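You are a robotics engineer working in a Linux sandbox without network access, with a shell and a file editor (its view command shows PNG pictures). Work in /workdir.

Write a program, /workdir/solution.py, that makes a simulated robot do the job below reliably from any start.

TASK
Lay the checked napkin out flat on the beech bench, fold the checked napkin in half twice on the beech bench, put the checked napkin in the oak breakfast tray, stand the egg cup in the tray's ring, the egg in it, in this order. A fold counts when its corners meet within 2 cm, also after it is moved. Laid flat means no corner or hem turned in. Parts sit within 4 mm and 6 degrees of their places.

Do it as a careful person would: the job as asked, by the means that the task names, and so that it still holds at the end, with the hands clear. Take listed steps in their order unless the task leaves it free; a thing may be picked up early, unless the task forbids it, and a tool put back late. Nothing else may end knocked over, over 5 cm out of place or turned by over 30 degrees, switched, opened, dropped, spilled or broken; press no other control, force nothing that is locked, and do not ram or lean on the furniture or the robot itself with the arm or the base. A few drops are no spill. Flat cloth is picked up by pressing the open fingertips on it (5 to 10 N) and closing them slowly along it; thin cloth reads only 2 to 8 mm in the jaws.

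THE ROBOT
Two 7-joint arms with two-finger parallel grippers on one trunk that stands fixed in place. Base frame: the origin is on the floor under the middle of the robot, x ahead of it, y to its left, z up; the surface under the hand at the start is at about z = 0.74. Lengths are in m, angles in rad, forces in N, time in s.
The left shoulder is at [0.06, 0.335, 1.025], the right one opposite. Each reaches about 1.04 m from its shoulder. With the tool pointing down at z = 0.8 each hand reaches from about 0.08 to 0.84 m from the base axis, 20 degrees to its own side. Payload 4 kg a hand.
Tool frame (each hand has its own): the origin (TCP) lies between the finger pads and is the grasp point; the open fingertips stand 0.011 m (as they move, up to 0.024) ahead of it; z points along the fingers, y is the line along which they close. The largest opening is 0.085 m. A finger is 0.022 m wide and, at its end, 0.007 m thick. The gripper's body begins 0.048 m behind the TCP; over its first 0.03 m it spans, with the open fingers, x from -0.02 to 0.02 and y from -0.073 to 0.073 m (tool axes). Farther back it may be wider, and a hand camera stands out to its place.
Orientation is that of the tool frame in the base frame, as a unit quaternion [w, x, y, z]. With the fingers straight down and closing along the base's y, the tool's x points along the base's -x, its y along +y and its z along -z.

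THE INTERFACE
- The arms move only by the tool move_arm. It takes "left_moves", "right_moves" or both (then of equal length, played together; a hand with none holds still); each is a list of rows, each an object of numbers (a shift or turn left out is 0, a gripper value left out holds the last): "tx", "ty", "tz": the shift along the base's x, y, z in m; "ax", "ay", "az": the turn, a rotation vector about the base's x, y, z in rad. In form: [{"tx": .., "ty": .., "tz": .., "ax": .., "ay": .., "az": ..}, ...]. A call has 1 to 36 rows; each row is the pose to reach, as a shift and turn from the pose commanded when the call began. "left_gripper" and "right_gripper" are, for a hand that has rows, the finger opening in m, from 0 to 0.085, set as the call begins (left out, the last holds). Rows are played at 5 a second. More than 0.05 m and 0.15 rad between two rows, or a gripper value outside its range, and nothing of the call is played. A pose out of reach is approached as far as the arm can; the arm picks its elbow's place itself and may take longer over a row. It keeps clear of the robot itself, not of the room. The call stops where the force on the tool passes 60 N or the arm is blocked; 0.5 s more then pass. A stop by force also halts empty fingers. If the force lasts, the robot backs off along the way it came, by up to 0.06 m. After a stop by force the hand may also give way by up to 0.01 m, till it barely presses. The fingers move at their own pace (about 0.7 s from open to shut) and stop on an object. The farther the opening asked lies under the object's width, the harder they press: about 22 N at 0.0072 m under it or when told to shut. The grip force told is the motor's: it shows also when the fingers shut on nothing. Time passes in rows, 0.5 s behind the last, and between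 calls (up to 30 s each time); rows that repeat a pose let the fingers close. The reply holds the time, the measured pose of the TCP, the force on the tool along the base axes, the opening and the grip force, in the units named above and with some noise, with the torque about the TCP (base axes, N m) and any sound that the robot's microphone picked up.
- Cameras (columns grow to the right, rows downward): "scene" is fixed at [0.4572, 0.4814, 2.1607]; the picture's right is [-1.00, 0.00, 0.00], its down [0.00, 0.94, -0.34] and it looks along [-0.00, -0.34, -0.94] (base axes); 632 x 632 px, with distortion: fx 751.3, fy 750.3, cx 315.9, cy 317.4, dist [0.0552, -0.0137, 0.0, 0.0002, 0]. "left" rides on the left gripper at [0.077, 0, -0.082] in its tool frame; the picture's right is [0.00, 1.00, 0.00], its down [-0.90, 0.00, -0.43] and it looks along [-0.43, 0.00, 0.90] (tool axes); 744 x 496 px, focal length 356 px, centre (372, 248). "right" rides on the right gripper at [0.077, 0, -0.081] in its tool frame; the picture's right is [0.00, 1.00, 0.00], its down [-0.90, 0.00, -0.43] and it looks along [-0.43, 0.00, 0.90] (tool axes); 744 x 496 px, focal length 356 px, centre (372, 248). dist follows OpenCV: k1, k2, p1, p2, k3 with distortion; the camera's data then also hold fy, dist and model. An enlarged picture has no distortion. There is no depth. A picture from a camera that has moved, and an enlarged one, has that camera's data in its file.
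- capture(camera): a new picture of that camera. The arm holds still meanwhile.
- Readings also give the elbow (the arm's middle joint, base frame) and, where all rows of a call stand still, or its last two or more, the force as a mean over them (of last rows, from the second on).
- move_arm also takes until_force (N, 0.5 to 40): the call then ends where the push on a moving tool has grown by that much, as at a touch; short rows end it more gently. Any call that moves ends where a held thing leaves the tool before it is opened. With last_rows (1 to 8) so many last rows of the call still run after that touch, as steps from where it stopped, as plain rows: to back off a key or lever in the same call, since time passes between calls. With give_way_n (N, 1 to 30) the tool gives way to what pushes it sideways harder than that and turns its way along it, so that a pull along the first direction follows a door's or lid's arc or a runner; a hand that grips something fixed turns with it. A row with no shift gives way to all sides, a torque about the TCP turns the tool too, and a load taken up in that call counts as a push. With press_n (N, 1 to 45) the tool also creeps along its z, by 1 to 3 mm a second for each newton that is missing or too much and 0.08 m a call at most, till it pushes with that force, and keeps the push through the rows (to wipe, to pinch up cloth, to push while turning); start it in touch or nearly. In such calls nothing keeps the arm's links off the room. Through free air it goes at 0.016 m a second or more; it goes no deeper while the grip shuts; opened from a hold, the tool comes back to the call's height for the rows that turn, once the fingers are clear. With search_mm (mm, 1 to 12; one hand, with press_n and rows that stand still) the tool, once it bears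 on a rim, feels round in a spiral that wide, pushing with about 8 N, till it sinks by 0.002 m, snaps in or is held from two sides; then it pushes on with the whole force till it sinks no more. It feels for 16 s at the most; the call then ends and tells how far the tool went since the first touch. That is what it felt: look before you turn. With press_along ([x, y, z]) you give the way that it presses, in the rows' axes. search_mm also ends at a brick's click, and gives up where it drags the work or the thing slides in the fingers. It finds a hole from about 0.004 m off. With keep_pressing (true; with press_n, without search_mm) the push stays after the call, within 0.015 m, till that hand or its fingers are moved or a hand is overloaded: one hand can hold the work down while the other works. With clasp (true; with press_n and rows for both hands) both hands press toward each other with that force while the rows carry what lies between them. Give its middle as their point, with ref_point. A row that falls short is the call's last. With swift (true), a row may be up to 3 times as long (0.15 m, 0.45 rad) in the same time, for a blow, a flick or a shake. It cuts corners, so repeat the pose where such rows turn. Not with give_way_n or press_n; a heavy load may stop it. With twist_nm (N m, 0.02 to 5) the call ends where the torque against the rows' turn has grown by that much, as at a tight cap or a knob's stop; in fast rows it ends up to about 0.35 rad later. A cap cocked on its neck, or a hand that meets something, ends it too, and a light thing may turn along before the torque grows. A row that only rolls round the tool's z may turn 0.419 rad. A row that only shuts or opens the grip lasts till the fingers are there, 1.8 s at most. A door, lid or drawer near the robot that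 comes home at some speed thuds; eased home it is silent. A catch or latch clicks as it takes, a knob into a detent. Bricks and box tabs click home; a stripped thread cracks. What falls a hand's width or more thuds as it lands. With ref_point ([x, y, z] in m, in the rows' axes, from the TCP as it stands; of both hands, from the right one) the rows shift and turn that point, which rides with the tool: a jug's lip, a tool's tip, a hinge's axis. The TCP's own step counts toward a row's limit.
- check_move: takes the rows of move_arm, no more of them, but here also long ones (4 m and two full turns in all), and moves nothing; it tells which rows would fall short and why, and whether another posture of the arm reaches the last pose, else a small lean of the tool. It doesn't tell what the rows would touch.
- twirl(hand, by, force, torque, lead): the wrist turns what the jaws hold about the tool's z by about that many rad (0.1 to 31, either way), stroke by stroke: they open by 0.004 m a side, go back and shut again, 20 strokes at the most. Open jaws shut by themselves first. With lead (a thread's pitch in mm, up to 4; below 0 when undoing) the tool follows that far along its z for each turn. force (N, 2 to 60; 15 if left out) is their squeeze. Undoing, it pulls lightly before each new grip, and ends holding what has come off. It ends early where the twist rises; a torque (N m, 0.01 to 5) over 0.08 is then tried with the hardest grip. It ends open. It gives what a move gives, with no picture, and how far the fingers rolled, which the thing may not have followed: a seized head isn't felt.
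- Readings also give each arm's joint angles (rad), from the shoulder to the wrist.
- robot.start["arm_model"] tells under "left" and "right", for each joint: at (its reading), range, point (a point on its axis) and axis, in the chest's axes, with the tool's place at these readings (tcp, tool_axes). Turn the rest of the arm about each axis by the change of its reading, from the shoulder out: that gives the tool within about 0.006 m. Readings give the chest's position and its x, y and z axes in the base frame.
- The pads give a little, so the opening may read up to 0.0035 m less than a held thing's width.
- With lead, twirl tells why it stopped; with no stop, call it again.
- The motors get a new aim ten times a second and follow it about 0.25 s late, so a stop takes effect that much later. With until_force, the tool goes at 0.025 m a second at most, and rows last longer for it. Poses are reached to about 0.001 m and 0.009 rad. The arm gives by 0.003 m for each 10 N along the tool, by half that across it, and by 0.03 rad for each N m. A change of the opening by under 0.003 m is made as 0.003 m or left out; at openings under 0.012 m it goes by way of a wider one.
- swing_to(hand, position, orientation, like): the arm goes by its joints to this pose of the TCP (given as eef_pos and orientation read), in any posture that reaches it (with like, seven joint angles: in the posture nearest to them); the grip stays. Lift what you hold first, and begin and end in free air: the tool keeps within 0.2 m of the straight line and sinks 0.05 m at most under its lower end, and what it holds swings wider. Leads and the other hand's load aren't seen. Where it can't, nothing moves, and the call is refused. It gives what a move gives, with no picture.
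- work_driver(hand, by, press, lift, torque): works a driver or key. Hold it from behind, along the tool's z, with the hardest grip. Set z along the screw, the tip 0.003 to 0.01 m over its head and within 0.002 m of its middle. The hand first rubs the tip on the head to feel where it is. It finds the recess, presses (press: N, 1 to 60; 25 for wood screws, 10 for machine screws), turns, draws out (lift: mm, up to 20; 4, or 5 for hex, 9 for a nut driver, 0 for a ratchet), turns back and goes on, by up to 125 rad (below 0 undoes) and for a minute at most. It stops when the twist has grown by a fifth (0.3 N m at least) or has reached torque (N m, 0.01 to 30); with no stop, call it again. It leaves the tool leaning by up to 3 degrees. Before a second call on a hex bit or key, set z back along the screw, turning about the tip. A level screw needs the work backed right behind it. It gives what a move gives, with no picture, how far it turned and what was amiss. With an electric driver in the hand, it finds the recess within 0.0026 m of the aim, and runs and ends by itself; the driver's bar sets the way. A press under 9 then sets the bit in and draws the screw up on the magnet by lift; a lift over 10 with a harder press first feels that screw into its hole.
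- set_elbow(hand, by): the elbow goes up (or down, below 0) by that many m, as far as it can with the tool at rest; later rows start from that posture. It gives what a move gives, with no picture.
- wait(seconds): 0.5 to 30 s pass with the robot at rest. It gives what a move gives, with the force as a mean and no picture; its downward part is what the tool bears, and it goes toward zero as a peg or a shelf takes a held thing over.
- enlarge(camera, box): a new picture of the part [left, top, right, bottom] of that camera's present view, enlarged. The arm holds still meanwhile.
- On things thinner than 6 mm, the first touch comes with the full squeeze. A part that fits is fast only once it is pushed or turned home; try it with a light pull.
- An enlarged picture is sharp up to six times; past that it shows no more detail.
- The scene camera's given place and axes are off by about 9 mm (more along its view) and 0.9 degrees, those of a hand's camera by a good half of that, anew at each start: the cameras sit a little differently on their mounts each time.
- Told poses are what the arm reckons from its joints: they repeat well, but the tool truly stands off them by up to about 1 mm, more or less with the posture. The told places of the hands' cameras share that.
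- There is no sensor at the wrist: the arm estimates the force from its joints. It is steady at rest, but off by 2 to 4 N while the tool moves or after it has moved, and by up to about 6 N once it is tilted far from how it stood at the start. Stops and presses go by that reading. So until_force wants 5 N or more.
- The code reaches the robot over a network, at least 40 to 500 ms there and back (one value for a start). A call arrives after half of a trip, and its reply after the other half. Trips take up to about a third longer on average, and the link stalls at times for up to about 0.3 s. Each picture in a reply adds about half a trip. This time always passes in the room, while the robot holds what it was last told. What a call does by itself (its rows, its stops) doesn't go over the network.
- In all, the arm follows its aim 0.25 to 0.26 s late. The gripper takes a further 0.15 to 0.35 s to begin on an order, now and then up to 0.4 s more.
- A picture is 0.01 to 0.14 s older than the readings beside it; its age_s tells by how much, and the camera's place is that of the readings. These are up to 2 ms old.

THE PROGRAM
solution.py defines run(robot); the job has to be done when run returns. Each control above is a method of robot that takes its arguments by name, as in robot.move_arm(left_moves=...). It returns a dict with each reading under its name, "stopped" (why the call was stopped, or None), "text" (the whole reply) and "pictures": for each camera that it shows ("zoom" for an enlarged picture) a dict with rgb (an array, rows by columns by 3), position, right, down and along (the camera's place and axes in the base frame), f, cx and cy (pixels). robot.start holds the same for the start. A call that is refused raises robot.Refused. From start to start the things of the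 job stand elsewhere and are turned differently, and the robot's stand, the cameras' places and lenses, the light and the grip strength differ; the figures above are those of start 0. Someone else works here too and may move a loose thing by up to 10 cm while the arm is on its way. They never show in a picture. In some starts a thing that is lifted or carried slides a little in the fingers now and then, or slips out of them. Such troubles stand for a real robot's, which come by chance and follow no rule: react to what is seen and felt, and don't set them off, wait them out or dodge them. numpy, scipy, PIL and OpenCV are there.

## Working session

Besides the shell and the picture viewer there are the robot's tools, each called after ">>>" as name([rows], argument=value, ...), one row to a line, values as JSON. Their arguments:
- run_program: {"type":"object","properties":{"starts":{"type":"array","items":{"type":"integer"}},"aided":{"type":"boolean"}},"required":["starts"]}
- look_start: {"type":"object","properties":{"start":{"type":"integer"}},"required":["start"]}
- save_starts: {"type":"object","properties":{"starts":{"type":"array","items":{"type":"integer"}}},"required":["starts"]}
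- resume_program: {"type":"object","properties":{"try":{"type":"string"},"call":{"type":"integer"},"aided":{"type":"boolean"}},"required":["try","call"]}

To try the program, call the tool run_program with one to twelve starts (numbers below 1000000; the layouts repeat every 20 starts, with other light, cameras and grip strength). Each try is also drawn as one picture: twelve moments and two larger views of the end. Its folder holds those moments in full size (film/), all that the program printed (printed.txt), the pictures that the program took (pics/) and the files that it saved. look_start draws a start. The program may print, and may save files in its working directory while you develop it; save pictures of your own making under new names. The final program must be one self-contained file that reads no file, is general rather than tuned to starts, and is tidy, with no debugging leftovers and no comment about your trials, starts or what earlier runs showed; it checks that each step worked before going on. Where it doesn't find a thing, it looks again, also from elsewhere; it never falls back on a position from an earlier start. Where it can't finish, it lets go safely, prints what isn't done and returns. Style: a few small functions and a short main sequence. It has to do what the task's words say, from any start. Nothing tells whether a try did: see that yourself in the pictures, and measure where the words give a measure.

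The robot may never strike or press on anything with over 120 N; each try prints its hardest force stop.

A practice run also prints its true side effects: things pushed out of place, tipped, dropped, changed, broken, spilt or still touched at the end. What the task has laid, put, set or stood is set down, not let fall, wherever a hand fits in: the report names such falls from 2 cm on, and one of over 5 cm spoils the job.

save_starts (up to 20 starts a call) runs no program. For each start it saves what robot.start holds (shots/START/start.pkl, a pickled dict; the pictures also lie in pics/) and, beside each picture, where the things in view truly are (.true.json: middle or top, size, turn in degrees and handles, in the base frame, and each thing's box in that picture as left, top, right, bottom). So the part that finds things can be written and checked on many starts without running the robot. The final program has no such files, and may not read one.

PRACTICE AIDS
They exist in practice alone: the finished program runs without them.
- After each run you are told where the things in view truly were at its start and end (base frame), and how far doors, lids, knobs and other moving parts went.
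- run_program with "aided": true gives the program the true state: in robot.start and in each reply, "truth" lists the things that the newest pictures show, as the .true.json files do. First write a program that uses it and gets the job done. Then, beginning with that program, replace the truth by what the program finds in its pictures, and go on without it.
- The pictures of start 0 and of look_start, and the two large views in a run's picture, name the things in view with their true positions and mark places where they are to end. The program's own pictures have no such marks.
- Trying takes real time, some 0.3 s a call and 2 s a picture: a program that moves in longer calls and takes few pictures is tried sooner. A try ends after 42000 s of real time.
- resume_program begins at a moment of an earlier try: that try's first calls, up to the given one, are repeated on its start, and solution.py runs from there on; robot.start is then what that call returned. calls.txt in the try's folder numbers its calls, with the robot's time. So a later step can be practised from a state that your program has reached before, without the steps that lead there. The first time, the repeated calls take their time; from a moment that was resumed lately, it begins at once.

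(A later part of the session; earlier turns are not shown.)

```bash
cd /workdir; cat dev/p1_vision.py
```

```text
"""Spread and fold the napkin, lay it in the tray, then set the egg cup in its ring and the egg in the cup."""
from collections import namedtuple

import cv2
import numpy as np
from scipy import ndimage
from scipy.optimize import least_squares
from scipy.spatial.transform import Rotation

HANDS = ('left', 'right')
SIDE = {'left': 1, 'right': -1}
BENCH = 0.74                    # height of the bench top
NAPKIN = 0.374                  # side of the napkin as it lies
CHECK = 0.03                    # period of its stripes
HEM = 0.01                      # width of the stripe along each hem
TRAY = np.array([0.32, 0.244, 0.762])      # length and width inside the rim, and the rim's height
TRAY_FLOOR = 0.746
RIM = 0.008                     # thickness of the tray's rim
BOARD = np.array([0.11, 0.2, 0.75])
OPEN = 0.085                    # widest opening of the jaws
TIP = 0.024                     # how far the shut fingertips stand ahead of the TCP


# ---------------------------------------------------------------- geometry

def unit(angle):
    return np.array([np.cos(angle), np.sin(angle)])


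def bearing(v):
    return np.arctan2(v[1], v[0])


def wrap(angle, mid=0.0, period=2 * np.pi):
    return mid + (angle - mid + period / 2) % period - period / 2


def norm(v):
    return np.linalg.norm(v, axis=-1)


def along(v):
    return v / norm(v)[..., None]


def left_of(v):
    return v[..., ::-1] * [-1, 1]


def lifted(xy, z):
    xy = np.asarray(xy, float)
    return np.concatenate([xy, np.broadcast_to(z, xy.shape[:-1])[..., None]], -1)


# ---------------------------------------------------------------- pictures

def axes(pic):
    return np.array([pic['right'], pic['down'], pic['along']])


def project(pic, points):
    q = (points - pic['position']) @ axes(pic).T
    return q[..., :2] / np.maximum(q[..., 2:], 1e-3) * pic['f'] + [pic['cx'], pic['cy']]


def pixels(image, px):
    return ndimage.map_coordinates(image, [px[..., 1] - 0.5, px[..., 0] - 0.5], order=1, mode='nearest')


def remounted(pic, fix):
    """The picture with its camera shifted by fix[:3] and turned by fix[3:], in the camera's own axes."""
    right, down, ahead = Rotation.from_rotvec(fix[3:] @ axes(pic)).apply(axes(pic))
    return dict(pic, position=pic['position'] + fix[:3] @ axes(pic), right=right, down=down, along=ahead)


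def mount_error(pic, to_base):
    """How a hand camera truly sits, from the edges of the open finger pads in its picture."""
    edges = [((0.0111, 0.0438, -0.022), (0.0111, 0.0438, 0.008), (0, 1, 0)),
             ((-0.0111, 0.0425, -0.019), (-0.0111, 0.0425, 0.007), (-1, 0, 0)),
             ((-0.007, 0.0425, 0.011), (0.007, 0.0425, 0.011), (0, 0, 1))]
    model = np.array([np.linspace((a, n), (b, n), 14) * [1, s, 1] for s in (1, -1) for a, b, n in edges])
    points = to_base(model[:, :, 0].reshape(-1, 3))
    px = project(pic, points)
    normal = along(left_of(np.gradient(px.reshape(6, -1, 2), axis=1).reshape(-1, 2)))
    brighter = project(pic, to_base((model[:, :, 0] + 0.001 * model[:, :, 1]).reshape(-1, 3))) - px
    normal *= np.sign(np.sum(normal * brighter, 1))[:, None]
    grey = pic['rgb'].astype(np.float32).mean(-1)
    shifts = np.mgrid[-12:12.1:0.75, -12:12.1:0.75, -24:25:2].reshape(3, -1).T / 1000
    q, n = project(pic, points[::2] - (shifts @ axes(pic))[:, None]), 2.5 * normal[::2]
    soft = cv2.GaussianBlur(np.log(grey + 4), (0, 0), 1.5)
    fix = np.r_[shifts[np.argmax(np.tanh(3 * (pixels(soft, q + n) - pixels(soft, q - n))).mean(1))], 0, 0, 0]
    grey, n = cv2.GaussianBlur(grey, (0, 0), 0.7), normal[:, None]
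    for reach in (4, 2.5):
        q = project(remounted(pic, fix), points)[:, None] + np.arange(-reach, reach, 0.1)[:, None] * n
        found = q[np.arange(len(q)), np.argmax(pixels(grey, q + n) - pixels(grey, q - n), 1)]
        fix = least_squares(lambda f: np.r_[np.sum((project(remounted(pic, f), points) - found) * normal, 1), f[3:] / 0.004],
                            fix, loss='soft_l1', f_scale=0.5, x_scale=1e-3).x
    return fix


def past_fingers(pic, to_base):
    """Mask of the pixels that the open fingers leave free."""
    free = np.ones(pic['rgb'].shape[:2], np.uint8)
    sections = [(0.0125, 0.0125, 0.0415, 0.052), (-0.005, 0.013, 0.0415, 0.059), (-0.04, 0.02, 0.0415, 0.078)]
    for side in (1, -1):
        box = np.array([(s * x, side * y, z) for z, x, *ys in sections for y in ys for s in (1, -1)])
        cv2.fillConvexPoly(free, cv2.convexHull(project(pic, to_base(box)).astype(np.int32)), 0)
    free[int(project(pic, to_base(np.array([0.0, 0, -0.018])))[1]):] = 0
    return free


class Top:
    """A picture redrawn as seen from straight above, on the plane at height z: rows run along x, columns along y."""

    def __init__(self, pic, centre, half, z=BENCH + 0.002, res=0.001):
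        self.res, self.origin = res, np.asarray(centre[:2]) - half
        n = int(2 * half / res)
        px = project(pic, lifted(self.xy(np.mgrid[:n, :n].transpose(1, 2, 0)), z)).astype(np.float32) - 0.5
        self.seen = cv2.remap(pic['free'], px, None, cv2.INTER_NEAREST) > 0
        self.seen[[0, -1]] = self.seen[:, [0, -1]] = False
        self.rgb = cv2.remap(np.ascontiguousarray(pic['rgb']), px, None, cv2.INTER_LINEAR, borderMode=cv2.BORDER_REPLICATE)
        self.log = np.log(cv2.GaussianBlur(self.rgb.astype(np.float32), (0, 0), 0.8) + 4)
        r, g, b = self.log.transpose(2, 0, 1)
        self.red, self.tan, self.light = r - g, g - b, (r + g + b) / 3

    def xy(self, ij):
        return self.origin + np.asarray(ij) * self.res

    def at(self, image, xy):
        ij = (xy - self.origin) / self.res
        return ndimage.map_coordinates(image.astype(np.float32), [ij[..., 0], ij[..., 1]], order=1, mode='nearest')


def blur(image, sigma):
    return cv2.GaussianBlur(image.astype(np.float32), (0, 0), sigma)


def disc(radius):
    return cv2.getStructuringElement(cv2.MORPH_ELLIPSE, (2 * max(1, round(radius)) + 1,) * 2)


def grow(mask, radius):
    return cv2.dilate(mask.astype(np.uint8), disc(radius)) > 0


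def shrink(mask, radius):
    return cv2.erode(mask.astype(np.uint8), disc(radius)) > 0


def biggest(mask, weight):
    labels, n = ndimage.label(mask)
    return labels == 1 + np.argmax(ndimage.sum(weight, labels, range(1, n + 1))) if n else mask


# ---------------------------------------------------------------- seeing the napkin

Corner = namedtuple('Corner', 'xy back ahead index match')    # back and ahead: its two sides, going anticlockwise
Hem = namedtuple('Hem', 'ends ways sense clean')              # a stretch from a corner on, its ways run anticlockwise


def napkin_mask(top):
    mm = 0.001 / top.res
    lit = top.seen & (top.light > 3.2)
    if not lit.any():
        return None
    redder = top.red - top.tan
    checks = lit & (redder > max(0.5, np.percentile(redder[lit], 20) + 0.6)) & (top.red > 0.55)
    checks = grow(shrink(checks, 1.5 * mm), 1.5 * mm)
    near = biggest(grow(checks, 24 * mm), checks)
    checks &= near
    if checks.sum() < 600 * mm * mm:
        return None
    core = shrink(grow(checks, 24 * mm), 25 * mm)
    cloth = np.median(top.tan[core])
    around = grow(near, 15 * mm) & ~near & top.seen & (top.tan > cloth + 0.12)
    wood = np.median(top.tan[around]) if around.any() else cloth + 0.3
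    sure = near & top.seen & (blur(top.tan, 1.5 * mm) < cloth + 0.25 * (wood - cloth)) | core
    sure = biggest(grow(shrink(sure, 2 * mm), 2 * mm), checks)
    rim = grow(sure, 8 * mm) & ~grow(sure, 3 * mm) & top.seen
    wood = (blur(np.minimum(top.tan, wood) * rim, 8 * mm) + 0.01 * wood) / (blur(rim, 8 * mm) + 0.01)
    mask = grow(sure, 6 * mm) & top.seen & (top.tan < (cloth + wood) / 2) | shrink(sure, 2 * mm)
    mask &= grow(shrink(mask, 2 * mm), 3 * mm)
    return ndimage.binary_fill_holes(biggest(mask, checks))


def outline(top, mask):
    """The mask's border, anticlockwise, one point a millimetre."""
    c = max(cv2.findContours(mask.astype(np.uint8), cv2.RETR_EXTERNAL, cv2.CHAIN_APPROX_NONE)[0], key=len)[:, 0, ::-1]
    c = ndimage.gaussian_filter1d(top.xy(c), 1.5, axis=0, mode='wrap')
    if np.sum(left_of(c) * np.roll(c, -1, 0)) < 0:
        c = c[::-1]
    c = c - 0.5 * top.res * left_of(along(np.roll(c, -2, 0) - np.roll(c, 2, 0) + 1e-9))
    c = np.vstack([c, c[:1]])
    s = np.r_[0, np.cumsum(norm(np.diff(c, axis=0)))]
    return np.stack([np.interp(np.arange(0, s[-1], 0.001), s, k) for k in c.T], 1)


def stripes(depth):
    """The pattern at a depth from a hem: 1 in the hem's own colour, -1 in the other."""
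    return np.clip(2 * np.sin((HEM - depth) * 2 * np.pi / CHECK), -1, 1)


def standard(v):
    v = v - v.mean(-1, keepdims=True)
    return v / (norm(v)[..., None] + 1e-6)


class Cloth:
    """The napkin in one picture: its outline, its corners and its stripes."""

    def __init__(self, top, mask):
        self.top, self.mask, self.dye = top, mask, np.exp(-top.red)
        self.edge = outline(top, mask)
        self.centre = (self.edge.min(0) + self.edge.max(0)) / 2
        self.whole = top.seen[grow(mask, 10)].all()
        self.area = mask.sum() * top.res ** 2
        n = len(self.edge)
        back, ahead = along(np.roll(self.edge, 30, 0) - self.edge), along(np.roll(self.edge, -30, 0) - self.edge)
        bend = np.where(np.sum(left_of(ahead) * back, 1) > 0, np.sum(back * ahead, 1), -1)
        tips = [i for i in range(n) if bend[i] > -0.65 and bend[i] == bend[np.arange(i - 25, i + 26) % n].max()]
        in_sight = shrink(top.seen, 7)
        self.tips = [self.corner_at(i) for i in tips if top.at(in_sight, self.piece(i - 30, i + 30)).all()]
        self.way = along(ndimage.gaussian_filter1d(self.edge, 12, axis=0, order=1, mode='wrap'))
        depth = np.arange(0.002, 0.033, 0.001)
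        band = top.at(self.dye, self.edge[:, None] + depth[:, None] * left_of(self.way)[:, None])
        self.hemlike = standard(ndimage.uniform_filter1d(band, 30, axis=0, mode='wrap')) @ standard(stripes(depth))

    def piece(self, i, j):
        return self.edge[np.arange(i, j) % len(self.edge)]

    def corner_at(self, i):
        """A tip of the outline, and how well its stripes match those at a true corner."""
        sides = self.piece(i - 42, i - 6)[::-1], self.piece(i + 7, i + 43)
        back, ahead = (along(np.polyfit(np.arange(36), s, 1)[0]) for s in sides)
        lengths = np.linalg.lstsq(np.stack([back, -ahead], 1), sides[1].mean(0) - sides[0].mean(0), rcond=None)[0]
        xy = sides[0].mean(0) + lengths[0] * back
        u, v = np.mgrid[0.003:0.048:0.0015, 0.003:0.048:0.0015].reshape(2, -1)
        grid = xy + u[:, None] * back + v[:, None] * ahead
        if norm(xy - self.edge[i]) > 0.012:
            return Corner(self.edge[i], back, ahead, i, 0.0)
        dye = standard(self.top.at(self.dye, grid))
        return Corner(xy, back, ahead, i, np.sqrt(2) * min(abs(dye @ standard(stripes(d))) for d in (u, v)))

    def promise(self, tip):
        """How likely a tip is a free corner: true to the pattern, crisp and far out."""
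        offsets = [(self.piece(tip.index + i, tip.index + i + 35) - tip.xy) @ left_of(side) for i, side in ((-35, tip.back), (0, tip.ahead))]
        return tip.match - min(0.5, 250 * np.sqrt(np.mean(np.square(offsets)))) + 12 * norm(tip.xy - self.edge.mean(0))

    def hem_match(self, a, b):
        """How well the stripes along the outline from corner a to corner b match a hem, at the worst place."""
        match = self.hemlike[np.arange(a.index + 30, a.index + (b.index - a.index) % len(self.edge) - 30) % len(self.edge)]
        return max(match.min(), -match.max()) if len(match) > 70 else 0.0

    def hems(self):
        """The long stretches of hem that run straight from a tip."""
        found = []
        for tip in self.tips:
            for sense, side in ((1, tip.ahead), (-1, tip.back)):
                i = (tip.index + sense * np.arange(40, 345)) % len(self.edge)
                match = self.hemlike[i] * np.sign(self.hemlike[i[0]])
                n = np.argmin(np.r_[(match > 0.3) & (sense * self.way[i] @ side > 0.8), False])
                if n < 190 or match[:n].mean() < 0.62:
                    continue
                ways = self.way[i[0]], self.way[i[n - 15]]
                end = self.edge[i[n - 1]] + 0.015 * sense * ways[1]
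                mate = self.tip_near(end, 0.03) if n > 280 else None
                found.append(Hem((tip.xy, mate.xy if mate else end), ways, sense, tip.match + (mate.match if mate else 0)))
        return found

    def four_tips(self):
        """The tips at the corners of the box; None if one is lacking."""
        tips = [self.tip_near(xy, 0.05) for xy in self.box()]
        return tips if all(tips) else None

    def box(self):
        """The corners of the least rectangle round the outline, anticlockwise from the near left one."""
        box = cv2.boxPoints(cv2.minAreaRect(self.edge.astype(np.float32))).astype(float)
        return np.array(sorted(box, key=lambda xy: wrap(bearing(xy - box.mean(0)), 1.5 * np.pi)))

    def tip_near(self, xy, reach):
        return min((t for t in self.tips if norm(t.xy - xy) < reach), key=lambda t: norm(t.xy - xy), default=None)

    def stripe_phase(self, xy, direction, depths=(0.008, 0.038)):
        """Distance from xy, a point on the outline, along its direction to the nearest middle of a red stripe."""
        s = np.arange(-0.04, 0.0401, 0.001)
        band = xy + s[:, None, None] * direction + np.arange(*depths, 0.001)[:, None] * left_of(direction)
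        weight = np.exp(-0.5 * (s / 0.015) ** 2)[:, None] * self.top.at(shrink(self.mask & self.top.seen, 2), band)
        k = np.broadcast_to(2 * np.pi / CHECK * s[:, None], weight.shape)
        rows = np.concatenate([np.stack([np.cos(k), np.sin(k)], -1), np.broadcast_to(np.eye(k.shape[1]), k.shape + k.shape[1:])], -1)
        root = np.sqrt(weight).ravel()
        c = np.linalg.lstsq(rows.reshape(root.size, -1) * root[:, None], -self.top.at(self.dye, band).ravel() * root, rcond=None)[0]
        return bearing(c) * CHECK / (2 * np.pi)


def see_napkin(pic, centre, half, res=0.001):
    top = Top(pic, centre, half, res=res)
    mask = napkin_mask(top)
    return None if mask is None else Cloth(top, mask)


# ---------------------------------------------------------------- seeing the tray and the board

Frame = namedtuple('Frame', 'xy turn match')


def rectangle(size, frame):
    ex = unit(frame.turn)
    return frame.xy + np.array([(1, 1), (-1, 1), (-1, -1), (1, -1)]) * size[:2] / 2 @ np.array([ex, left_of(ex)])


def depth_in(size, frame, xy):
    """How far a point lies inside a rectangle; below 0 outside it."""
    return cv2.pointPolygonTest(rectangle(size, frame).astype(np.float32), tuple(map(float, xy)), True)


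def find_rectangle(pic, size, centre, half, step):
    """Where the light steps up (or down, below 0) going out over all four sides of a rectangle of this size."""
    best = Frame(np.asarray(centre, float), 0.0, 0.0)
    for res, turns in ((0.003, np.arange(-0.7, 0.71, 0.035)), (0.001, np.arange(-0.035, 0.036, 0.007))):
        top = Top(pic, best.xy, half, size[2], res)
        light = np.where(top.seen, top.light, np.nan)
        a, b, n = round(size[0] / 2 / res), round(size[1] / 2 / res), len(light)
        found = []
        for turn in best.turn + turns:
            warp = cv2.getRotationMatrix2D((n / 2, n / 2), -np.degrees(turn), 1)
            gx, gy = np.tanh(np.nan_to_num(np.gradient(cv2.warpAffine(light, warp, (n, n), borderValue=np.nan))) / step)
            gx, gy = ndimage.uniform_filter1d(gx, 2 * b, 1), ndimage.uniform_filter1d(gy, 2 * a, 0)
            score = (gx[2 * a:, b:-b] - gx[:-2 * a, b:-b] + gy[a:-a, 2 * b:] - gy[a:-a, :-2 * b]) / 4
            i, j = (np.unravel_index(np.argmax(score), score.shape) + np.array([a, b]) - n / 2) * res
            found.append(Frame(top.xy(n / 2) + i * unit(turn) + j * left_of(unit(turn)), turn, float(score.max())))
        best, half = max(found, key=lambda f: f.match), max(size[:2]) / 2 + 0.02
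    return best


# ---------------------------------------------------------------- seeing the round things

# level: height of the widest circle over the foot; hue: weights of the red, tan and light by which it stands out;
# hold: height of the fingertips on it; early: how much too soon the hand may be stopped when it is set in its place
Round = namedtuple('Round', 'name radius level hue hold early')
CUP = Round('egg cup', 0.025, 0.042, (-0.5, -0.5, 0), 0.022, 0.004)
EGG = Round('egg', 0.0215, 0.026, (2, 0.7, 0.15), 0.016, 0.009)
RING = Round('ring', 0.03, 0.01, (-0.6, 0.6, 0.15), None, None)
Circle = namedtuple('Circle', 'xy match')


def find_circle(pic, thing, centre, half, floor):
    """The middle of a round thing that stands at height floor: where its hue steps down all round."""
    for res, gap, step in ((0.0015, 0.003, 0.05), (0.0004, 0.0012, 0.15)):
        top = Top(pic, centre, half + thing.radius + gap, floor + thing.level, res)
        hue = blur(np.dot(np.stack([top.red, top.tan, top.light], -1), thing.hue), 0.0006 / res)
        hue[~top.seen | grow(shrink(top.red - top.tan > 0.45, 0.002 / res), 0.008 / res)] = np.nan
        ways = unit(np.arange(48) * np.pi / 24).T
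        steps = (np.subtract(*(np.roll(hue, np.rint(-r / res * way).astype(int), (0, 1)) for r in (thing.radius - gap, thing.radius + gap)))
                 for way in ways)
        edge = int((thing.radius + gap) / res)
        score = sum(np.nan_to_num(np.tanh(s / step)) for s in steps)[edge:-edge, edge:-edge] / len(ways)
        centre = top.xy(np.add(np.unravel_index(np.argmax(score), score.shape), edge))
        match, half = score.max() if res > 0.001 else match, 0.004
    return Circle(centre, match)
```

```bash
cd /workdir; cat dev/p2_arms.py
```

```text
# ---------------------------------------------------------------- moving the arms

class Trouble(Exception):
    """A step did not go as planned."""


def pose(xy, height, heading=0.0, lean=(0, 0)):
    """Place of the shut fingertips over the bench, bearing of the camera's side, and the fingers' lean to x and y."""
    return np.array([xy[0], xy[1], BENCH + height, heading, *lean], float)


def raised(p, by):
    return p + [0, 0, by, 0, 0, 0]


def moved(p, by):
    return p + [by[0], by[1], 0, 0, 0, 0]


def attitude(p):
    return Rotation.from_rotvec([p[5], -p[4], 0]) * Rotation.from_euler('xz', [np.pi, p[3]])


def behind(p, distance):
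    return p[:3] - distance * attitude(p).apply([0, 0, 1])


def shoulder(hand):
    return np.array([0.06, SIDE[hand] * 0.335, 1.025])


def reaches(hand, p, margin=0.0):
    return 0.235 + margin < norm(behind(p, TIP + 0.31) - shoulder(hand)) < 0.71 - margin


def leaned(hand, p, way=None):
    """The pose, with the fingers leaning (only along way, if given) as far as the arm's reach needs."""
    way = along(p[:2] - shoulder(hand)[:2]) if way is None else way
    tries = (p + [0, 0, 0, 0, *(sign * lean * way)] for lean in np.arange(0, 1.1, 0.02) for sign in (1, -1))
    return next((q for q in tries if reaches(hand, q)), p)


def round_shoulder(hand, a, b):
    """A pose half-way from a to b; where that way passes too near the shoulder, one that leads round it."""
    way = np.linspace(a, b, 21)
    wrists = np.array([behind(p, TIP + 0.31) for p in way]) - shoulder(hand)
    i = np.argmin(norm(wrists))
    return moved(way[i], (0.27 - norm(wrists[i, :2])) * along(wrists[i, :2])) if norm(wrists[i]) < 0.234 else way[10]


def easy(hand, xy, heading, period=2 * np.pi):
    """The heading, as the wrist takes it with the least twist."""
    return wrap(heading, bearing(xy - shoulder(hand)[:2]) - 0.3 * SIDE[hand], period)


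def above(xy, height):
    """A pose from which the hand's camera looks down on xy; it keeps back from the wall shelf."""
    x = min(xy[0] - 0.07, 0.5)
    return pose((x, xy[1]), height, 0, (0.28 + (xy[0] - 0.07 - x) / (height + 0.15), 0))


def parked(hand):
    return pose((0.42, SIDE[hand] * 0.48), 0.28)


class Arms:
    """Both arms and their cameras, worked by poses."""

    def __init__(self, robot):
        self.robot, self.reply = robot, robot.start
        self.aim = {h: self.pose(h) for h in HANDS}
        self.grip = {h: OPEN for h in HANDS}
        self.mount = {h: mount_error(robot.start['pictures'][h], self.to_base(h)) for h in HANDS}
        for hand in HANDS:
            if self.reply[hand + '_joint angles'][2] > 0:
                self.swing(hand, parked(hand))

    def attitude(self, hand):
        return Rotation.from_quat(np.roll(self.reply[hand + '_orientation'], -1))

    def to_base(self, hand):
        return lambda points: self.attitude(hand).apply(points) + self.reply[hand + '_eef_pos']

    def pose(self, hand):
        down = self.attitude(hand).apply([0, 0, 1])
        p = np.r_[self.to_base(hand)([0, 0, TIP]), 0, np.arccos(np.clip(-down[2], -1, 1)) * unit(bearing(down))]
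        forearm = bearing(behind(p, TIP + 0.31) - self.reply[hand + '_elbow'])
        heading = -(attitude(p).inv() * self.attitude(hand)).as_rotvec()[2]
        p[3] = wrap(heading, forearm - SIDE[hand] * self.reply[hand + '_joint angles'][6])
        return p

    def opening(self, hand):
        return self.reply[hand + '_opening']

    def holds(self, hand):
        return self.opening(hand) > self.grip[hand] + (0.0015 if self.grip[hand] else 0.0007)

    def row(self, hand, p):
        shift = behind(p, TIP) - behind(self.aim[hand], TIP)
        turn = (attitude(p) * attitude(self.aim[hand]).inv()).as_rotvec()
        return dict(zip(('tx', 'ty', 'tz', 'ax', 'ay', 'az'), np.r_[shift, turn].tolist()))

    def play(self, paths, grip=None, **mode):
        if grip is not None:
            self.grip.update({h: float(grip) for h in paths})
            mode.update({h + '_gripper': float(grip) for h in paths})
        for i in range(0, len(next(iter(paths.values()))), 36):
            self.reply = self.robot.move_arm(**{h + '_moves': [self.row(h, p) for p in path[i:i + 36]]
                                                for h, path in paths.items()}, **mode)
            self.aim.update({h: raised(self.pose(h), -0.0003 * mode.get('press_n', 0)) for h in paths})
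            if 'until_force' in mode:
                return
            if self.reply['stopped']:
                raise Trouble(self.reply['stopped'])
            for hand, path in paths.items():
                goal = path[:i + 36][-1]
                if 'press_n' not in mode and norm(self.aim[hand][:3] - goal[:3]) > 0.012 + 0.25 * (goal[2] - BENCH):
                    raise Trouble('a hand fell short of its place')

    def go(self, goals, grip=None, step=0.045, rest=0, **mode):
        """Move each hand named in goals in straight lines through its poses."""
        ways = {h: np.array([self.aim[h]] + [leaned(h, p) for p in np.atleast_2d(g)]) for h, g in goals.items()}
        legs = np.diff(list(ways.values()), axis=1)
        turning = abs(legs[..., 3]) + norm(legs[..., 4:])
        rows = np.maximum((norm(legs[..., :3]) + TIP * norm(legs[..., 4:])) / step, turning / 0.145).max(0)
        marks = np.r_[0, np.cumsum(np.maximum(1, np.ceil(rows)))]
        times = np.arange(1, marks[-1] + 1 + rest)
        self.play({h: np.stack([np.interp(times, marks, k) for k in way.T], 1) for h, way in ways.items()}, grip, **mode)

    def still(self, hands, rows=1, grip=None, **mode):
        self.play({h: [self.aim[h]] * rows for h in hands}, grip, **mode)

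    def lift(self, hands, by, grip=None, step=0.025):
        self.go({h: raised(self.aim[h], by) for h in hands}, grip, step)

    def travel(self, goals, grip=OPEN):
        """Go through free air: rise first, keep off the shoulder, and come down only at the end."""
        def route(hand, start, goal):
            level = max(min(start[2], goal[2]), BENCH + 0.1)
            a, b = (raised(p, max(0, level - p[2])) for p in (start, goal))
            return [a, round_shoulder(hand, a, b), b, goal]
        self.go({h: route(h, self.aim[h], p) for h, p in goals.items()}, grip, rest=1)

    def swing(self, hand, p):
        """Go to a pose by the joints, into the usual posture."""
        like = [-0.15, 0.3, -0.5, 1.55, 0.15, 1.33, -SIDE[hand] * p[3] - 0.3]
        self.reply = self.robot.swing_to(hand=hand, position=behind(p, TIP).tolist(), like=list(map(float, like)),
                                         orientation=np.roll(attitude(p).as_quat(), 1).tolist())
        self.aim[hand] = self.pose(hand)

    def look(self, hand):
        pic = remounted(self.robot.capture(camera=hand)['pictures'][hand], self.mount[hand])
        return dict(pic, free=past_fingers(pic, self.to_base(hand)))

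    def look_at(self, xy, height, hand=None):
        """A picture of a place on the bench, with the other hand out of the way."""
        hand = hand or ('left' if xy[1] > 0.02 else 'right')
        self.travel({h: above(xy, height) if h == hand else parked(h) for h in HANDS})
        return self.look(hand)
```

```bash
cd /workdir; head -c 29000 dev/p3_napkin.py
```

```text
# ---------------------------------------------------------------- the bench

def locate(arms, name, size, step, guess, hand):
    """Find the tray or the board, looking from other places where the first picture doesn't show it well."""
    seen = Frame(np.array(guess), 0.0, 0.0)
    for shift in ((0, 0), None, (0, 0.2), (0, -0.2), (0.2, 0), (0, 0.45), (0, -0.45)):
        xy = seen.xy if shift is None else np.add(guess, shift)
        seen = find_rectangle(arms.look_at(xy, 0.44, hand), size, xy, 0.42, step)
        if seen.match > 0.6:
            return seen
    raise Trouble(f'the {name} is not in sight')


class Site:
    """The tray, the board, and the free place between them where the napkin is spread."""

    def __init__(self, arms):
        self.tray = locate(arms, 'tray', TRAY, 0.07, (0.45, 0.36), 'left')
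        self.board = locate(arms, 'egg board', BOARD, -0.05, (0.42, -0.26), 'right')
        tray, board = rectangle(TRAY, self.tray), rectangle(BOARD, self.board)
        self.y = (tray[:, 1].min() - RIM + board[:, 1].max()) / 2
        self.near = max(0.32, tray[:, 0].min() - 0.01)
        self.middle = np.array([self.near + NAPKIN / 2, self.y])
        self.past_board = board[:, 0].max()

    def room(self, xy):
        """The least distance from a point to the tray and the board."""
        return -max(depth_in(TRAY + 2 * RIM, self.tray, xy), depth_in(BOARD, self.board, xy))

    def napkin_place(self):
        return self.tray.xy + 0.038 * unit(self.tray.turn)


# ---------------------------------------------------------------- handling cloth

# Ways of laying down what two hands hold: distance still to go, height, and lean of the fingers along the way.
TRIANGLE = [(0.34, 0.356, 0), (0.32, 0.296, 0), (0.05, 0.036, 0), (0, 0.012, 0)]
CURTAIN = np.array([(0.43, 0.39, -0.75), (0.425, 0.36, -0.75), (0.35, 0.315, -0.6), (0.09, 0.065, -0.1), (0.02, 0.016, 0), (0, 0.005, 0)])
HALVES = [(0.27, 0.206, 0), (0.27, 0.176, 0), (0.18, 0.141, -0.1), (0.085, 0.086, -0.2), (0.005, 0.016, -0.4), (0, 0.006, -0.4)]


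def survey(arms, site, guess, height=0.46):
    """The whole napkin, in one picture if it can be had."""
    cloth = None
    for xy in (guess, None, site.middle, site.middle + (0.15, -0.35), site.tray.xy):
        if xy is None and cloth is None:
            continue
        pic = arms.look_at(cloth.centre if xy is None else xy, height)
        wide = see_napkin(pic, site.middle, 0.7, 0.003)
        cloth = wide and see_napkin(pic, wide.centre, 0.36)
        if cloth and (cloth.whole or xy is None):
            return cloth
        height = 0.48
    if cloth is None:
        raise Trouble('the napkin is not in sight')
    return cloth


def spot(hand, xy, heading, period=2 * np.pi):
    """A pose just over the cloth, with both fingertips equally high."""
    heading = easy(hand, xy, heading, period)
    return leaned(hand, pose(xy, 0.004, heading), unit(heading))


def can_pinch(site, hand, p):
    tips = p[:2] + np.outer([-0.027, 0.027], left_of(unit(p[3])))
    return reaches(hand, p) and norm(p[4:]) < 0.5 and min(map(site.room, tips)) > 0.018


def close_look(arms, spots):
    """Bring the open hands over their spots; gives the napkin as each of them sees it from there."""
    arms.travel({h: raised(spots[h], 0.11) if h in spots else arms.aim[h] for h in HANDS})
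    views = {h: see_napkin(arms.look(h), p[:2], 0.13) for h, p in spots.items()}
    if not all(views.values()):
        raise Trouble('the napkin is not where it was')
    return views


def pinch(arms, spots, opening, toward=None, rise=0.03):
    """Press the open fingertips on the cloth, shut them slowly and lift a little.

    With `toward` (a direction for each hand), the finger on that side stays where it is and the other comes to it.
    """
    arms.travel({h: raised(p, 0.03) for h, p in spots.items()}, opening)
    arms.go(spots)
    arms.still(spots, 4, press_n=9)
    for share in (2 / 3, 1 / 3, 0):
        arms.play({h: [moved(arms.aim[h], s * opening * toward[h]) for s in (1 / 12, 1 / 6)] if toward else [arms.aim[h]] for h in spots},
                  share * opening, press_n=9)
    arms.lift(spots, rise, 0.0, 0.015)
    if not all(map(arms.holds, spots)):
        raise Trouble('a pinch took no cloth')


def drape(arms, end, way, path, span=None):
    """Lift what both hands hold, turn it across `way`, and lay it down so that the held edge comes to `end`."""
    start = dict(arms.aim)
    line, middle = start['left'][:2] - start['right'][:2], (start['left'][:2] + start['right'][:2]) / 2
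    turn = wrap(bearing(abs(left_of(way))) - bearing(line))
    top = end - path[0][0] * way
    steps = [(middle + s * (top - middle), 0.03 + s ** 0.5 * (path[0][1] - 0.03), s * path[0][2], s) for s in (0.1, 0.4, 0.7)]
    steps += [(end - ahead * way, height, lean, 1) for ahead, height, lean in path]

    def poses(hand):
        for xy, height, lean, share in steps:
            out = SIDE[hand] * unit(bearing(line) + share * turn)
            half = (norm(line) + share * ((span or norm(line)) - norm(line))) / 2
            yield pose(xy + half * out, height, start[hand][3] + share * turn, lean * way - max(0, 0.3 - 3 * half) * out)
    arms.go({h: list(poses(h))[:4] for h in HANDS}, step=0.04, rest=3)
    if not all(map(arms.holds, HANDS)):
        raise Trouble('the napkin slipped')
    arms.go({h: list(poses(h))[4:] for h in HANDS}, step=0.03)
    release(arms, HANDS)


def release(arms, hands):
    arms.still(hands, 1, 0.04)
    arms.lift(hands, 0.05)


def set_down(arms, site):
    """Bring whatever the hands still hold of the napkin down to the free place, and let go."""
    holding = [h for h in HANDS if arms.holds(h)]
    idle = [h for h in HANDS if h not in holding]
    if idle:
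        arms.lift(idle, 0.05, OPEN)
        arms.travel({h: parked(h) for h in idle})
    if holding and max(arms.aim[h][2] for h in holding) < BENCH + 0.045:
        arms.go({h: pose(arms.aim[h], 0.012, arms.aim[h][3], arms.aim[h][4:]) for h in holding})
    elif holding:
        shift = site.middle - np.mean([arms.aim[h][:2] for h in holding], 0)
        arms.go({h: [raised(arms.aim[h], 0.06), pose(arms.aim[h][:2] + shift, arms.aim[h][2] - BENCH + 0.06, arms.aim[h][3]),
                     pose(arms.aim[h][:2] + shift + (0.1, 0), 0.03, arms.aim[h][3])] for h in holding})
    if holding:
        release(arms, holding)


# ---------------------------------------------------------------- spreading the napkin

def corner_spot(tip):
    inward = along(tip.back + tip.ahead)
    return spot('right', tip.xy + 0.037 * inward, bearing(inward), np.pi), bearing(-inward)


def open_out(arms, site, cloth):
    """Hang the napkin by a corner, draw it out on the bench, take it near its tail too, and lay it out as a triangle."""
    tips = [t for t in cloth.tips if can_pinch(site, 'right', corner_spot(t)[0])]
    if not tips:
        return fetch(arms, site, cloth)
    p, outward = corner_spot(max(tips, key=lambda t: cloth.promise(t) - 6 * norm(t.xy - (site.near, site.y))))
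    arms.travel({'left': parked('left'), 'right': raised(p, 0.11)})
    pinch(arms, {'right': p}, 0.045)
    heading = min((-np.pi / 2, np.pi / 2), key=lambda a: abs(wrap(a + np.pi / 2 - p[3] + outward)))
    x, y = site.past_board + 0.145, min(site.y + 0.115, 0.1)
    arms.go({'right': [raised(p, 0.16), pose((x, y), 0.5, heading, (0.4, 0.45))]}, rest=2)
    arms.go({'right': [pose((x, y - 0.06), 0.43, heading, (0.3, 0.35)), pose((x + 0.02, y - 0.5), 0.06, heading)]}, step=0.04)
    pinch(arms, {'left': tail_spot(arms, (x - 0.03, y - 0.08))}, 0.05)
    span = norm(arms.aim['left'][:2] - arms.aim['right'][:2]) - 0.005
    drape(arms, np.array([site.near + 0.355, site.y - 0.115]), unit(0), TRIANGLE, span)


def tail_spot(arms, near):
    """A spot on the far edge of the drawn-out napkin, a hand's width from its tail."""
    arms.travel({'left': above(near, 0.32)})
    view = see_napkin(arms.look('left'), near, 0.25)
    if view is None or not arms.holds('right'):
        raise Trouble('the napkin slipped')
    i = np.argmax(norm(view.edge - arms.aim['right'][:2])) - 105
    edge = view.piece(i - 20, i + 21)
    way = along(edge[-1] - edge[0])
    return spot('left', edge.mean(0) + 0.003 * left_of(way), bearing(way), np.pi)


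def fetch(arms, site, cloth):
    """Draw the napkin by its body to the free place, where its corners can be had."""
    inside = cloth.top.xy(np.argwhere(shrink(cloth.mask, 15))[::200])
    options = [(h, spot(h, xy, 0, np.pi)) for h in HANDS for xy in inside]
    options = [(h, p) for h, p in options if can_pinch(site, h, p) or reaches(h, p) and depth_in(TRAY, site.tray, p[:2]) > 0.06]
    if not options:
        raise Trouble('the napkin is out of reach')
    hand, p = max(options, key=lambda o: site.room(o[1][:2]) - 2 * norm(o[1][:2] - cloth.centre) - norm(o[1][4:]))
    arms.travel({h: raised(p, 0.11) if h == hand else parked(h) for h in HANDS})
    arms.go({hand: raised(p, 0.04)}, 0.06)
    arms.go({hand: p}, until_force=8)
    pinch(arms, {hand: arms.aim[hand]}, 0.06)
    arms.lift([hand], 0.25, step=0.045)
    set_down(arms, site)


Hold = namedtuple('Hold', 'spots way shift full merit')


def hem_holds(site, cloth):
    """The ways in which both hands can take a hem near its ends, the jaws shutting along it."""
    for hem in cloth.hems():
        length = norm(hem.ends[1] - hem.ends[0])
        places = [(xy + 0.034 * sense * way + 0.016 * left_of(way), left_of(way))
                  for xy, way, sense in zip(hem.ends, hem.ways, (hem.sense, -hem.sense))]
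        for side in (1, -1):
            (left, inward), (right, _) = places[::side]
            line = left - right
            spots = {h: spot(h, xy, wrap(bearing(across), bearing(line) - np.pi / 2, np.pi)) for h, (xy, across) in zip(HANDS, places[::side])}
            if line[1] > -0.04 and all(can_pinch(site, h, p) for h, p in spots.items()):
                full = length > 0.335
                yield Hold(spots, np.sign(inward @ left_of(line)), side * max(0, NAPKIN - length) / 2, full,
                           hem.clean + 2 * full + 10 * min(length, 0.36) + line[1])


def hang_flat(arms, site, hold):
    """Lift the napkin by a hem and lay it down like a curtain, the same face up."""
    line = hold.spots['left'][:2] - hold.spots['right'][:2]
    pinch(arms, hold.spots, 0.04, {h: -SIDE[h] * along(line) for h in HANDS})
    end = site.middle + (hold.way * (NAPKIN / 2 - 0.015), hold.shift)
    drape(arms, end, np.array([hold.way, 0]), CURTAIN * [1, 1, hold.way < 0], norm(line) - 0.04)


def smoothing_strokes(site, cloth):
    """For a napkin that lies nearly flat: strokes that draw its two worst corners out to where they belong."""
    tips = cloth.four_tips()
    if not tips or cloth.area < 0.9 * NAPKIN ** 2:
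        return None
    a, b, c, d = max((tips, tips[2:] + tips[:2]), key=lambda t: t[2].match + t[3].match + 20 * norm(t[2].xy - t[3].xy))
    if min(c.match, d.match) < 0.62 or norm(c.xy - d.xy) < 0.97 * NAPKIN:
        return None
    way = along(d.xy - c.xy)
    strokes = {}
    for hand, (tip, mate, inward) in zip(HANDS, sorted([(a, d, -way), (b, c, way)], key=lambda t: -t[0].xy[1])):
        start = tip.xy + 0.014 * (inward - left_of(way))
        end = mate.xy + (NAPKIN - 0.009) * left_of(way) + 0.01 * inward
        strokes[hand] = [spot(hand, xy, bearing(way), np.pi) for xy in (start, end)]
        if norm(end - start) > 0.06 or min(site.room(start), site.room(end)) < 0.014:
            return None
    return strokes


def smooth(arms, strokes):
    arms.travel({h: raised(s[0], 0.03) for h, s in strokes.items()}, 0.0)
    arms.go({h: s[0] for h, s in strokes.items()})
    arms.still(strokes, 3, press_n=4)
    arms.go({h: arms.aim[h] + np.r_[(s[1] - s[0])[:2], 0, 0, 0, 0] for h, s in strokes.items()}, step=0.01, press_n=4)
    arms.lift(strokes, 0.05)


def lies_flat(cloth):
    tips = cloth.four_tips()
    if not tips or min(t.match for t in tips) < 0.55:
        return False
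    xy = np.array([t.xy for t in tips])
    return (abs(norm(xy - np.roll(xy, 1, 0)) / NAPKIN - 1).max() < 0.03 and abs(norm(xy[0] - xy[2]) - norm(xy[1] - xy[3])) < 0.014
            and min(cloth.hem_match(a, b) for a, b in zip(tips, tips[1:] + tips[:1])) > 0.3)


def spread(arms, site, cloth, steps):
    """One more step toward a flat napkin; `steps` names those before it, and this one is added."""
    strokes = smoothing_strokes(site, cloth)
    hold = max(hem_holds(site, cloth), key=lambda h: h.merit, default=None)
    hung = [step for step in steps if step != 'smooth']
    if strokes and steps[-2:] != ['smooth'] * 2:
        steps.append('smooth')
        smooth(arms, strokes)
    elif hold and (hold.full or hung[-2:] != ['part hem'] * 2) and (len(hung) < 5 or 'corner' in hung[-5:]):
        steps.append('hem' if hold.full else 'part hem')
        hang_flat(arms, site, hold)
    else:
        steps.append('corner')
        open_out(arms, site, cloth)


# ---------------------------------------------------------------- folding the napkin

GATHER = 0.039                  # opening of the jaws for the pinch that starts a fold
INSET = 0.016                   # from an edge to the middle of a finger that pinches it
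COVER = 0.011


def trued(view, p, to_red, inset, depths=(0.008, 0.038)):
    """The spot p at an edge, set by a close view: `inset` from the edge, and `to_red` beside a red stripe's middle."""
    inward = -unit(p[3])
    edge = view.edge[norm(view.edge - p[:2]) < 0.032]
    if not len(edge):
        raise Trouble('an edge is not where it was')
    xy, way = p[:2] + np.median((edge - p[:2]) @ inward) * inward, -left_of(inward)
    return np.r_[xy + view.stripe_phase(xy + to_red, way, depths) * way + inset * inward, p[2:]]


def middle_spots(arms, site, cloth, edges):
    """Spots at two opposite edges, on the line between the stripes that halves them; the jaws shut along the edges.

    Also gives the step from that line to the middle of the red stripe beside it.
    """
    spots, reds = {}, {}
    for hand, (a, b) in edges.items():
        way, middle = along(b.xy - a.xy), (a.xy + b.xy) / 2
        spots[hand] = spot(hand, middle + INSET * left_of(way), bearing(-left_of(way)))
        reds[hand] = cloth.stripe_phase(middle, way) * way
        if not can_pinch(site, hand, spots[hand]):
            raise Trouble('the napkin lies out of reach')
    to_red = CHECK / 4 * np.sign((reds['left'] + reds['right']) @ way) * way
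    apart = max(0, 0.3 - 1.5 * norm(spots['left'][:2] - spots['right'][:2]))
    spots = {h: moved(p, reds[h] - to_red) - np.r_[0, 0, 0, 0, apart * unit(p[3])] for h, p in spots.items()}
    return {h: trued(view, spots[h], to_red, INSET) for h, view in close_look(arms, spots).items()}, to_red


def fold_once(arms, site, cloth):
    """Lift the flat napkin by the middles of two hems and lay it down doubled, the fold at the far side."""
    near_left, near_right, far_right, far_left = cloth.four_tips()
    pinch(arms, middle_spots(arms, site, cloth, {'left': (far_left, near_left), 'right': (near_right, far_right)})[0], GATHER)
    drape(arms, np.array([site.napkin_place()[0] + NAPKIN / 4, site.y]), unit(0), HALVES)


def fold_again(arms, site, cloth):
    """Lift the doubled napkin by the middles of its fold and of its lower hem, and lay it down doubled again.

    A pinch at the open side takes only the upper layer, so the left hand first draws that one back.
    """
    near_left, near_right, far_right, far_left = cloth.four_tips()
    spots, to_red = middle_spots(arms, site, cloth, {'left': (far_right, far_left), 'right': (near_left, near_right)})
    fold, hem = spots['left'], spots['right']
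    inward = along(fold[:2] - hem[:2])
    upper = pose(fold[:2] - 0.06 * inward, 0.006, fold[3], -0.25 * inward)
    arms.go({'left': raised(upper, 0.11), 'right': moved(arms.aim['right'], -0.04 * inward)})
    pinch(arms, {'left': upper}, 0.029)
    arms.go({'left': raised(moved(upper, 0.015 * inward), 0.041)}, step=0.02, rest=1)
    view = see_napkin(arms.look('right'), hem[:2], 0.13)
    if view is None:
        raise Trouble('the napkin is not where it was')
    lower_hem = trued(view, np.r_[hem[:4], -0.03 * inward], to_red, COVER - 0.011, (0.003, 0.015))
    pinch(arms, {'right': lower_hem}, GATHER, rise=0.004)
    arms.go({'left': moved(upper, 0.005 * inward)}, step=0.02)
    arms.still(['left'], 1, GATHER)
    pinch(arms, {'left': fold}, GATHER, rise=0.004)
    arms.lift(HANDS, 0.026, step=0.015)
    drape(arms, np.array([site.napkin_place()[0], min(site.y + 0.15, 0.24)]), unit(np.pi / 2), HALVES)


def lies_folded(cloth, length, slack):
    """Whether the napkin fills a rectangle half its side deep and `length` wide, with at most `slack` sticking out."""
    box = cloth.box()
    sides = norm(box[[1, 3]] - box[0])
    excess = sides - (length, NAPKIN / 2)
    return cloth.whole and excess.max() < slack and excess.min() > -0.012 and cloth.area > 0.92 * sides.prod()
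```

```bash
cd /workdir; tail -c +29001 dev/p3_napkin.py; cat dev/p4_egg.py
```

```text
# ---------------------------------------------------------------- the egg cup and the egg

CLEAR = 0.072                   # height over the bench at which a carried thing's foot clears the egg
SEEN = 0.8                      # match from which a circle is believed
IN_CUP = TRAY_FLOOR + 0.02      # height of the egg's foot in the cup


def floor_at(site, xy):
    return BOARD[2] if depth_in(BOARD, site.board, xy) > -0.003 else TRAY_FLOOR if depth_in(TRAY, site.tray, xy) > 0 else BENCH


def search(arms, site, thing, guess):
    """Roughly where a round thing stands; where it is not near the guess, the rest of the bench is looked over."""
    for xy in (guess, site.board.xy, site.middle, site.tray.xy, site.board.xy + (0.2, 0), site.board.xy + (0, -0.15)):
        seen = find_circle(arms.look_at(xy, 0.24), thing, xy, 0.2, floor_at(site, xy))
        if seen.match > SEEN:
            return seen.xy
    raise Trouble(f'the {thing.name} is not in sight')


def standing_back(p):
    """The pose from which the camera looks nearly straight down on what is under p."""
    return moved(p, -(0.055 + 0.04 * norm(p[4:])) * unit(p[3]))


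def stance(hand, xy, lean):
    """A pose over xy with this lean, from which the hand can look and go down; None if it has none."""
    for heading in bearing(xy - shoulder(hand)[:2]) + SIDE[hand] * np.array([0, -0.5, 0.5, -1, 1, -1.5]):
        p = pose(xy, CLEAR + 0.028, heading, lean * unit(heading))
        if all(reaches(hand, q, 0.012) for q in (p, raised(p, -CLEAR), standing_back(p))):
            return p


def carrier(start, goal):
    """The hand that can carry a thing upright from start to goal with the least lean, and that lean."""
    for lean in np.arange(0, 0.8, 0.03):
        for hand in HANDS:
            if all(stance(hand, xy, lean) is not None for xy in (start, goal)):
                return hand, lean
    raise Trouble('no hand reaches both places')


def sight(arms, hand, p, thing, floor):
    """Where a round thing near p stands, as seen from straight above."""
    for _ in range(3):
        arms.travel({hand: standing_back(p)}, None)
        seen = find_circle(arms.look(hand), thing, p[:2], 0.11, floor)
        if seen.match < SEEN:
            break
        if norm(seen.xy - p[:2]) < 0.015:
            return seen.xy
        p = np.r_[seen.xy, p[2:]]
    raise Trouble(f'the {thing.name} is not where it was')


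def grasp(arms, site, hand, p, thing):
    """Take the thing near p and lift it; gives the height of the fingertips over its foot."""
    arms.travel({h: standing_back(p) if h == hand else parked(h) for h in HANDS})
    xy = sight(arms, hand, p, thing, floor_at(site, p[:2]))
    floor, hold, width = floor_at(site, xy), thing.hold + 0.011 * norm(p[4:]), 2 * thing.radius
    low = np.r_[xy, floor + hold, p[3:]]
    if not reaches(hand, low):
        raise Trouble(f'the {thing.name} was moved')
    arms.go({hand: np.r_[xy, p[2:]]}, width + 0.021, rest=2)
    arms.go({hand: low}, until_force=9)
    seen = find_circle(arms.look(hand), thing, xy, 0.03, floor)
    if norm(arms.aim[hand][:3] - low[:3]) > 0.005 or seen.match < 0.4 or norm(seen.xy - xy) > 0.007:
        raise Trouble(f'the {thing.name} is not between the fingers')
    arms.go({hand: low}, width + 0.008)
    arms.still([hand], 3, width - 0.008)
    arms.go({hand: [raised(low, 0.02), raised(low, BENCH + CLEAR - floor)]}, step=0.02)
    if not arms.holds(hand):
        raise Trouble(f'the {thing.name} is not in the hand')
    return hold


def lower(arms, hand, xy, height):
    """Lower the held thing at xy until it is borne. Gives how far over that height the fingertips then stand."""
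    low = np.r_[xy, height, arms.aim[hand][3:]]
    arms.go({hand: [np.r_[xy, arms.aim[hand][2:]], raised(low, 0.028)]}, step=0.02, rest=2)
    arms.go({hand: raised(low, -0.01)}, step=0.003, until_force=5)
    return arms.aim[hand][2] - height


def let_go(arms, hand):
    width = arms.opening(hand)
    for more in (0.004, 0.018):
        arms.still([hand], 2, min(OPEN, width + more))
    arms.lift([hand], 0.08)


def set_aside(arms, site):
    """Bring the hands up, and stand what one of them holds at the free place. Gives that place, if one did."""
    arms.go({h: raised(p, max(0, BENCH + 0.1 - p[2])) for h, p in arms.aim.items()}, step=0.025)
    xy = site.middle - (0.08, 0)
    for hand in filter(arms.holds, HANDS):
        arms.travel({hand: np.r_[xy, arms.aim[hand][2:]]}, None)
        lower(arms, hand, xy, BENCH + 0.02)
        let_go(arms, hand)
        return xy


def stand_in(arms, site, thing, holder, goal, foot, known=None):
    """Stand the thing in its holder near goal. Gives where the hand let go of it.

    `known` is such a place for the holder itself; it is truer than sight as long as the two agree.
    """
    start = site.board.xy
    for _ in range(6):
        try:
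            start = search(arms, site, thing, start)
            hand, lean = carrier(start, goal)
            hold = grasp(arms, site, hand, stance(hand, start, lean), thing)
            over = stance(hand, goal, lean)
            goal = sight(arms, hand, over, holder, TRAY_FLOOR)
            if not arms.holds(hand):
                raise Trouble(f'the {thing.name} slipped')
            xy = known if known is not None and norm(known - goal) < 0.004 else goal
            if lower(arms, hand, xy, foot + hold) > thing.early:
                raise Trouble(f'the {thing.name} is borne too high')
            placed, start = arms.aim[hand][:2], goal
            let_go(arms, hand)
            if norm(sight(arms, hand, np.r_[goal, over[2:]], thing, foot) - goal) > 0.006:
                raise Trouble(f'the {thing.name} does not sit in the {holder.name}')
            return placed
        except Trouble as trouble:
            print(f'placing the {thing.name}:', trouble)
            aside = set_aside(arms, site)
            start = start if aside is None else aside
    raise Trouble(f'the {thing.name} would not go into the {holder.name}')
```

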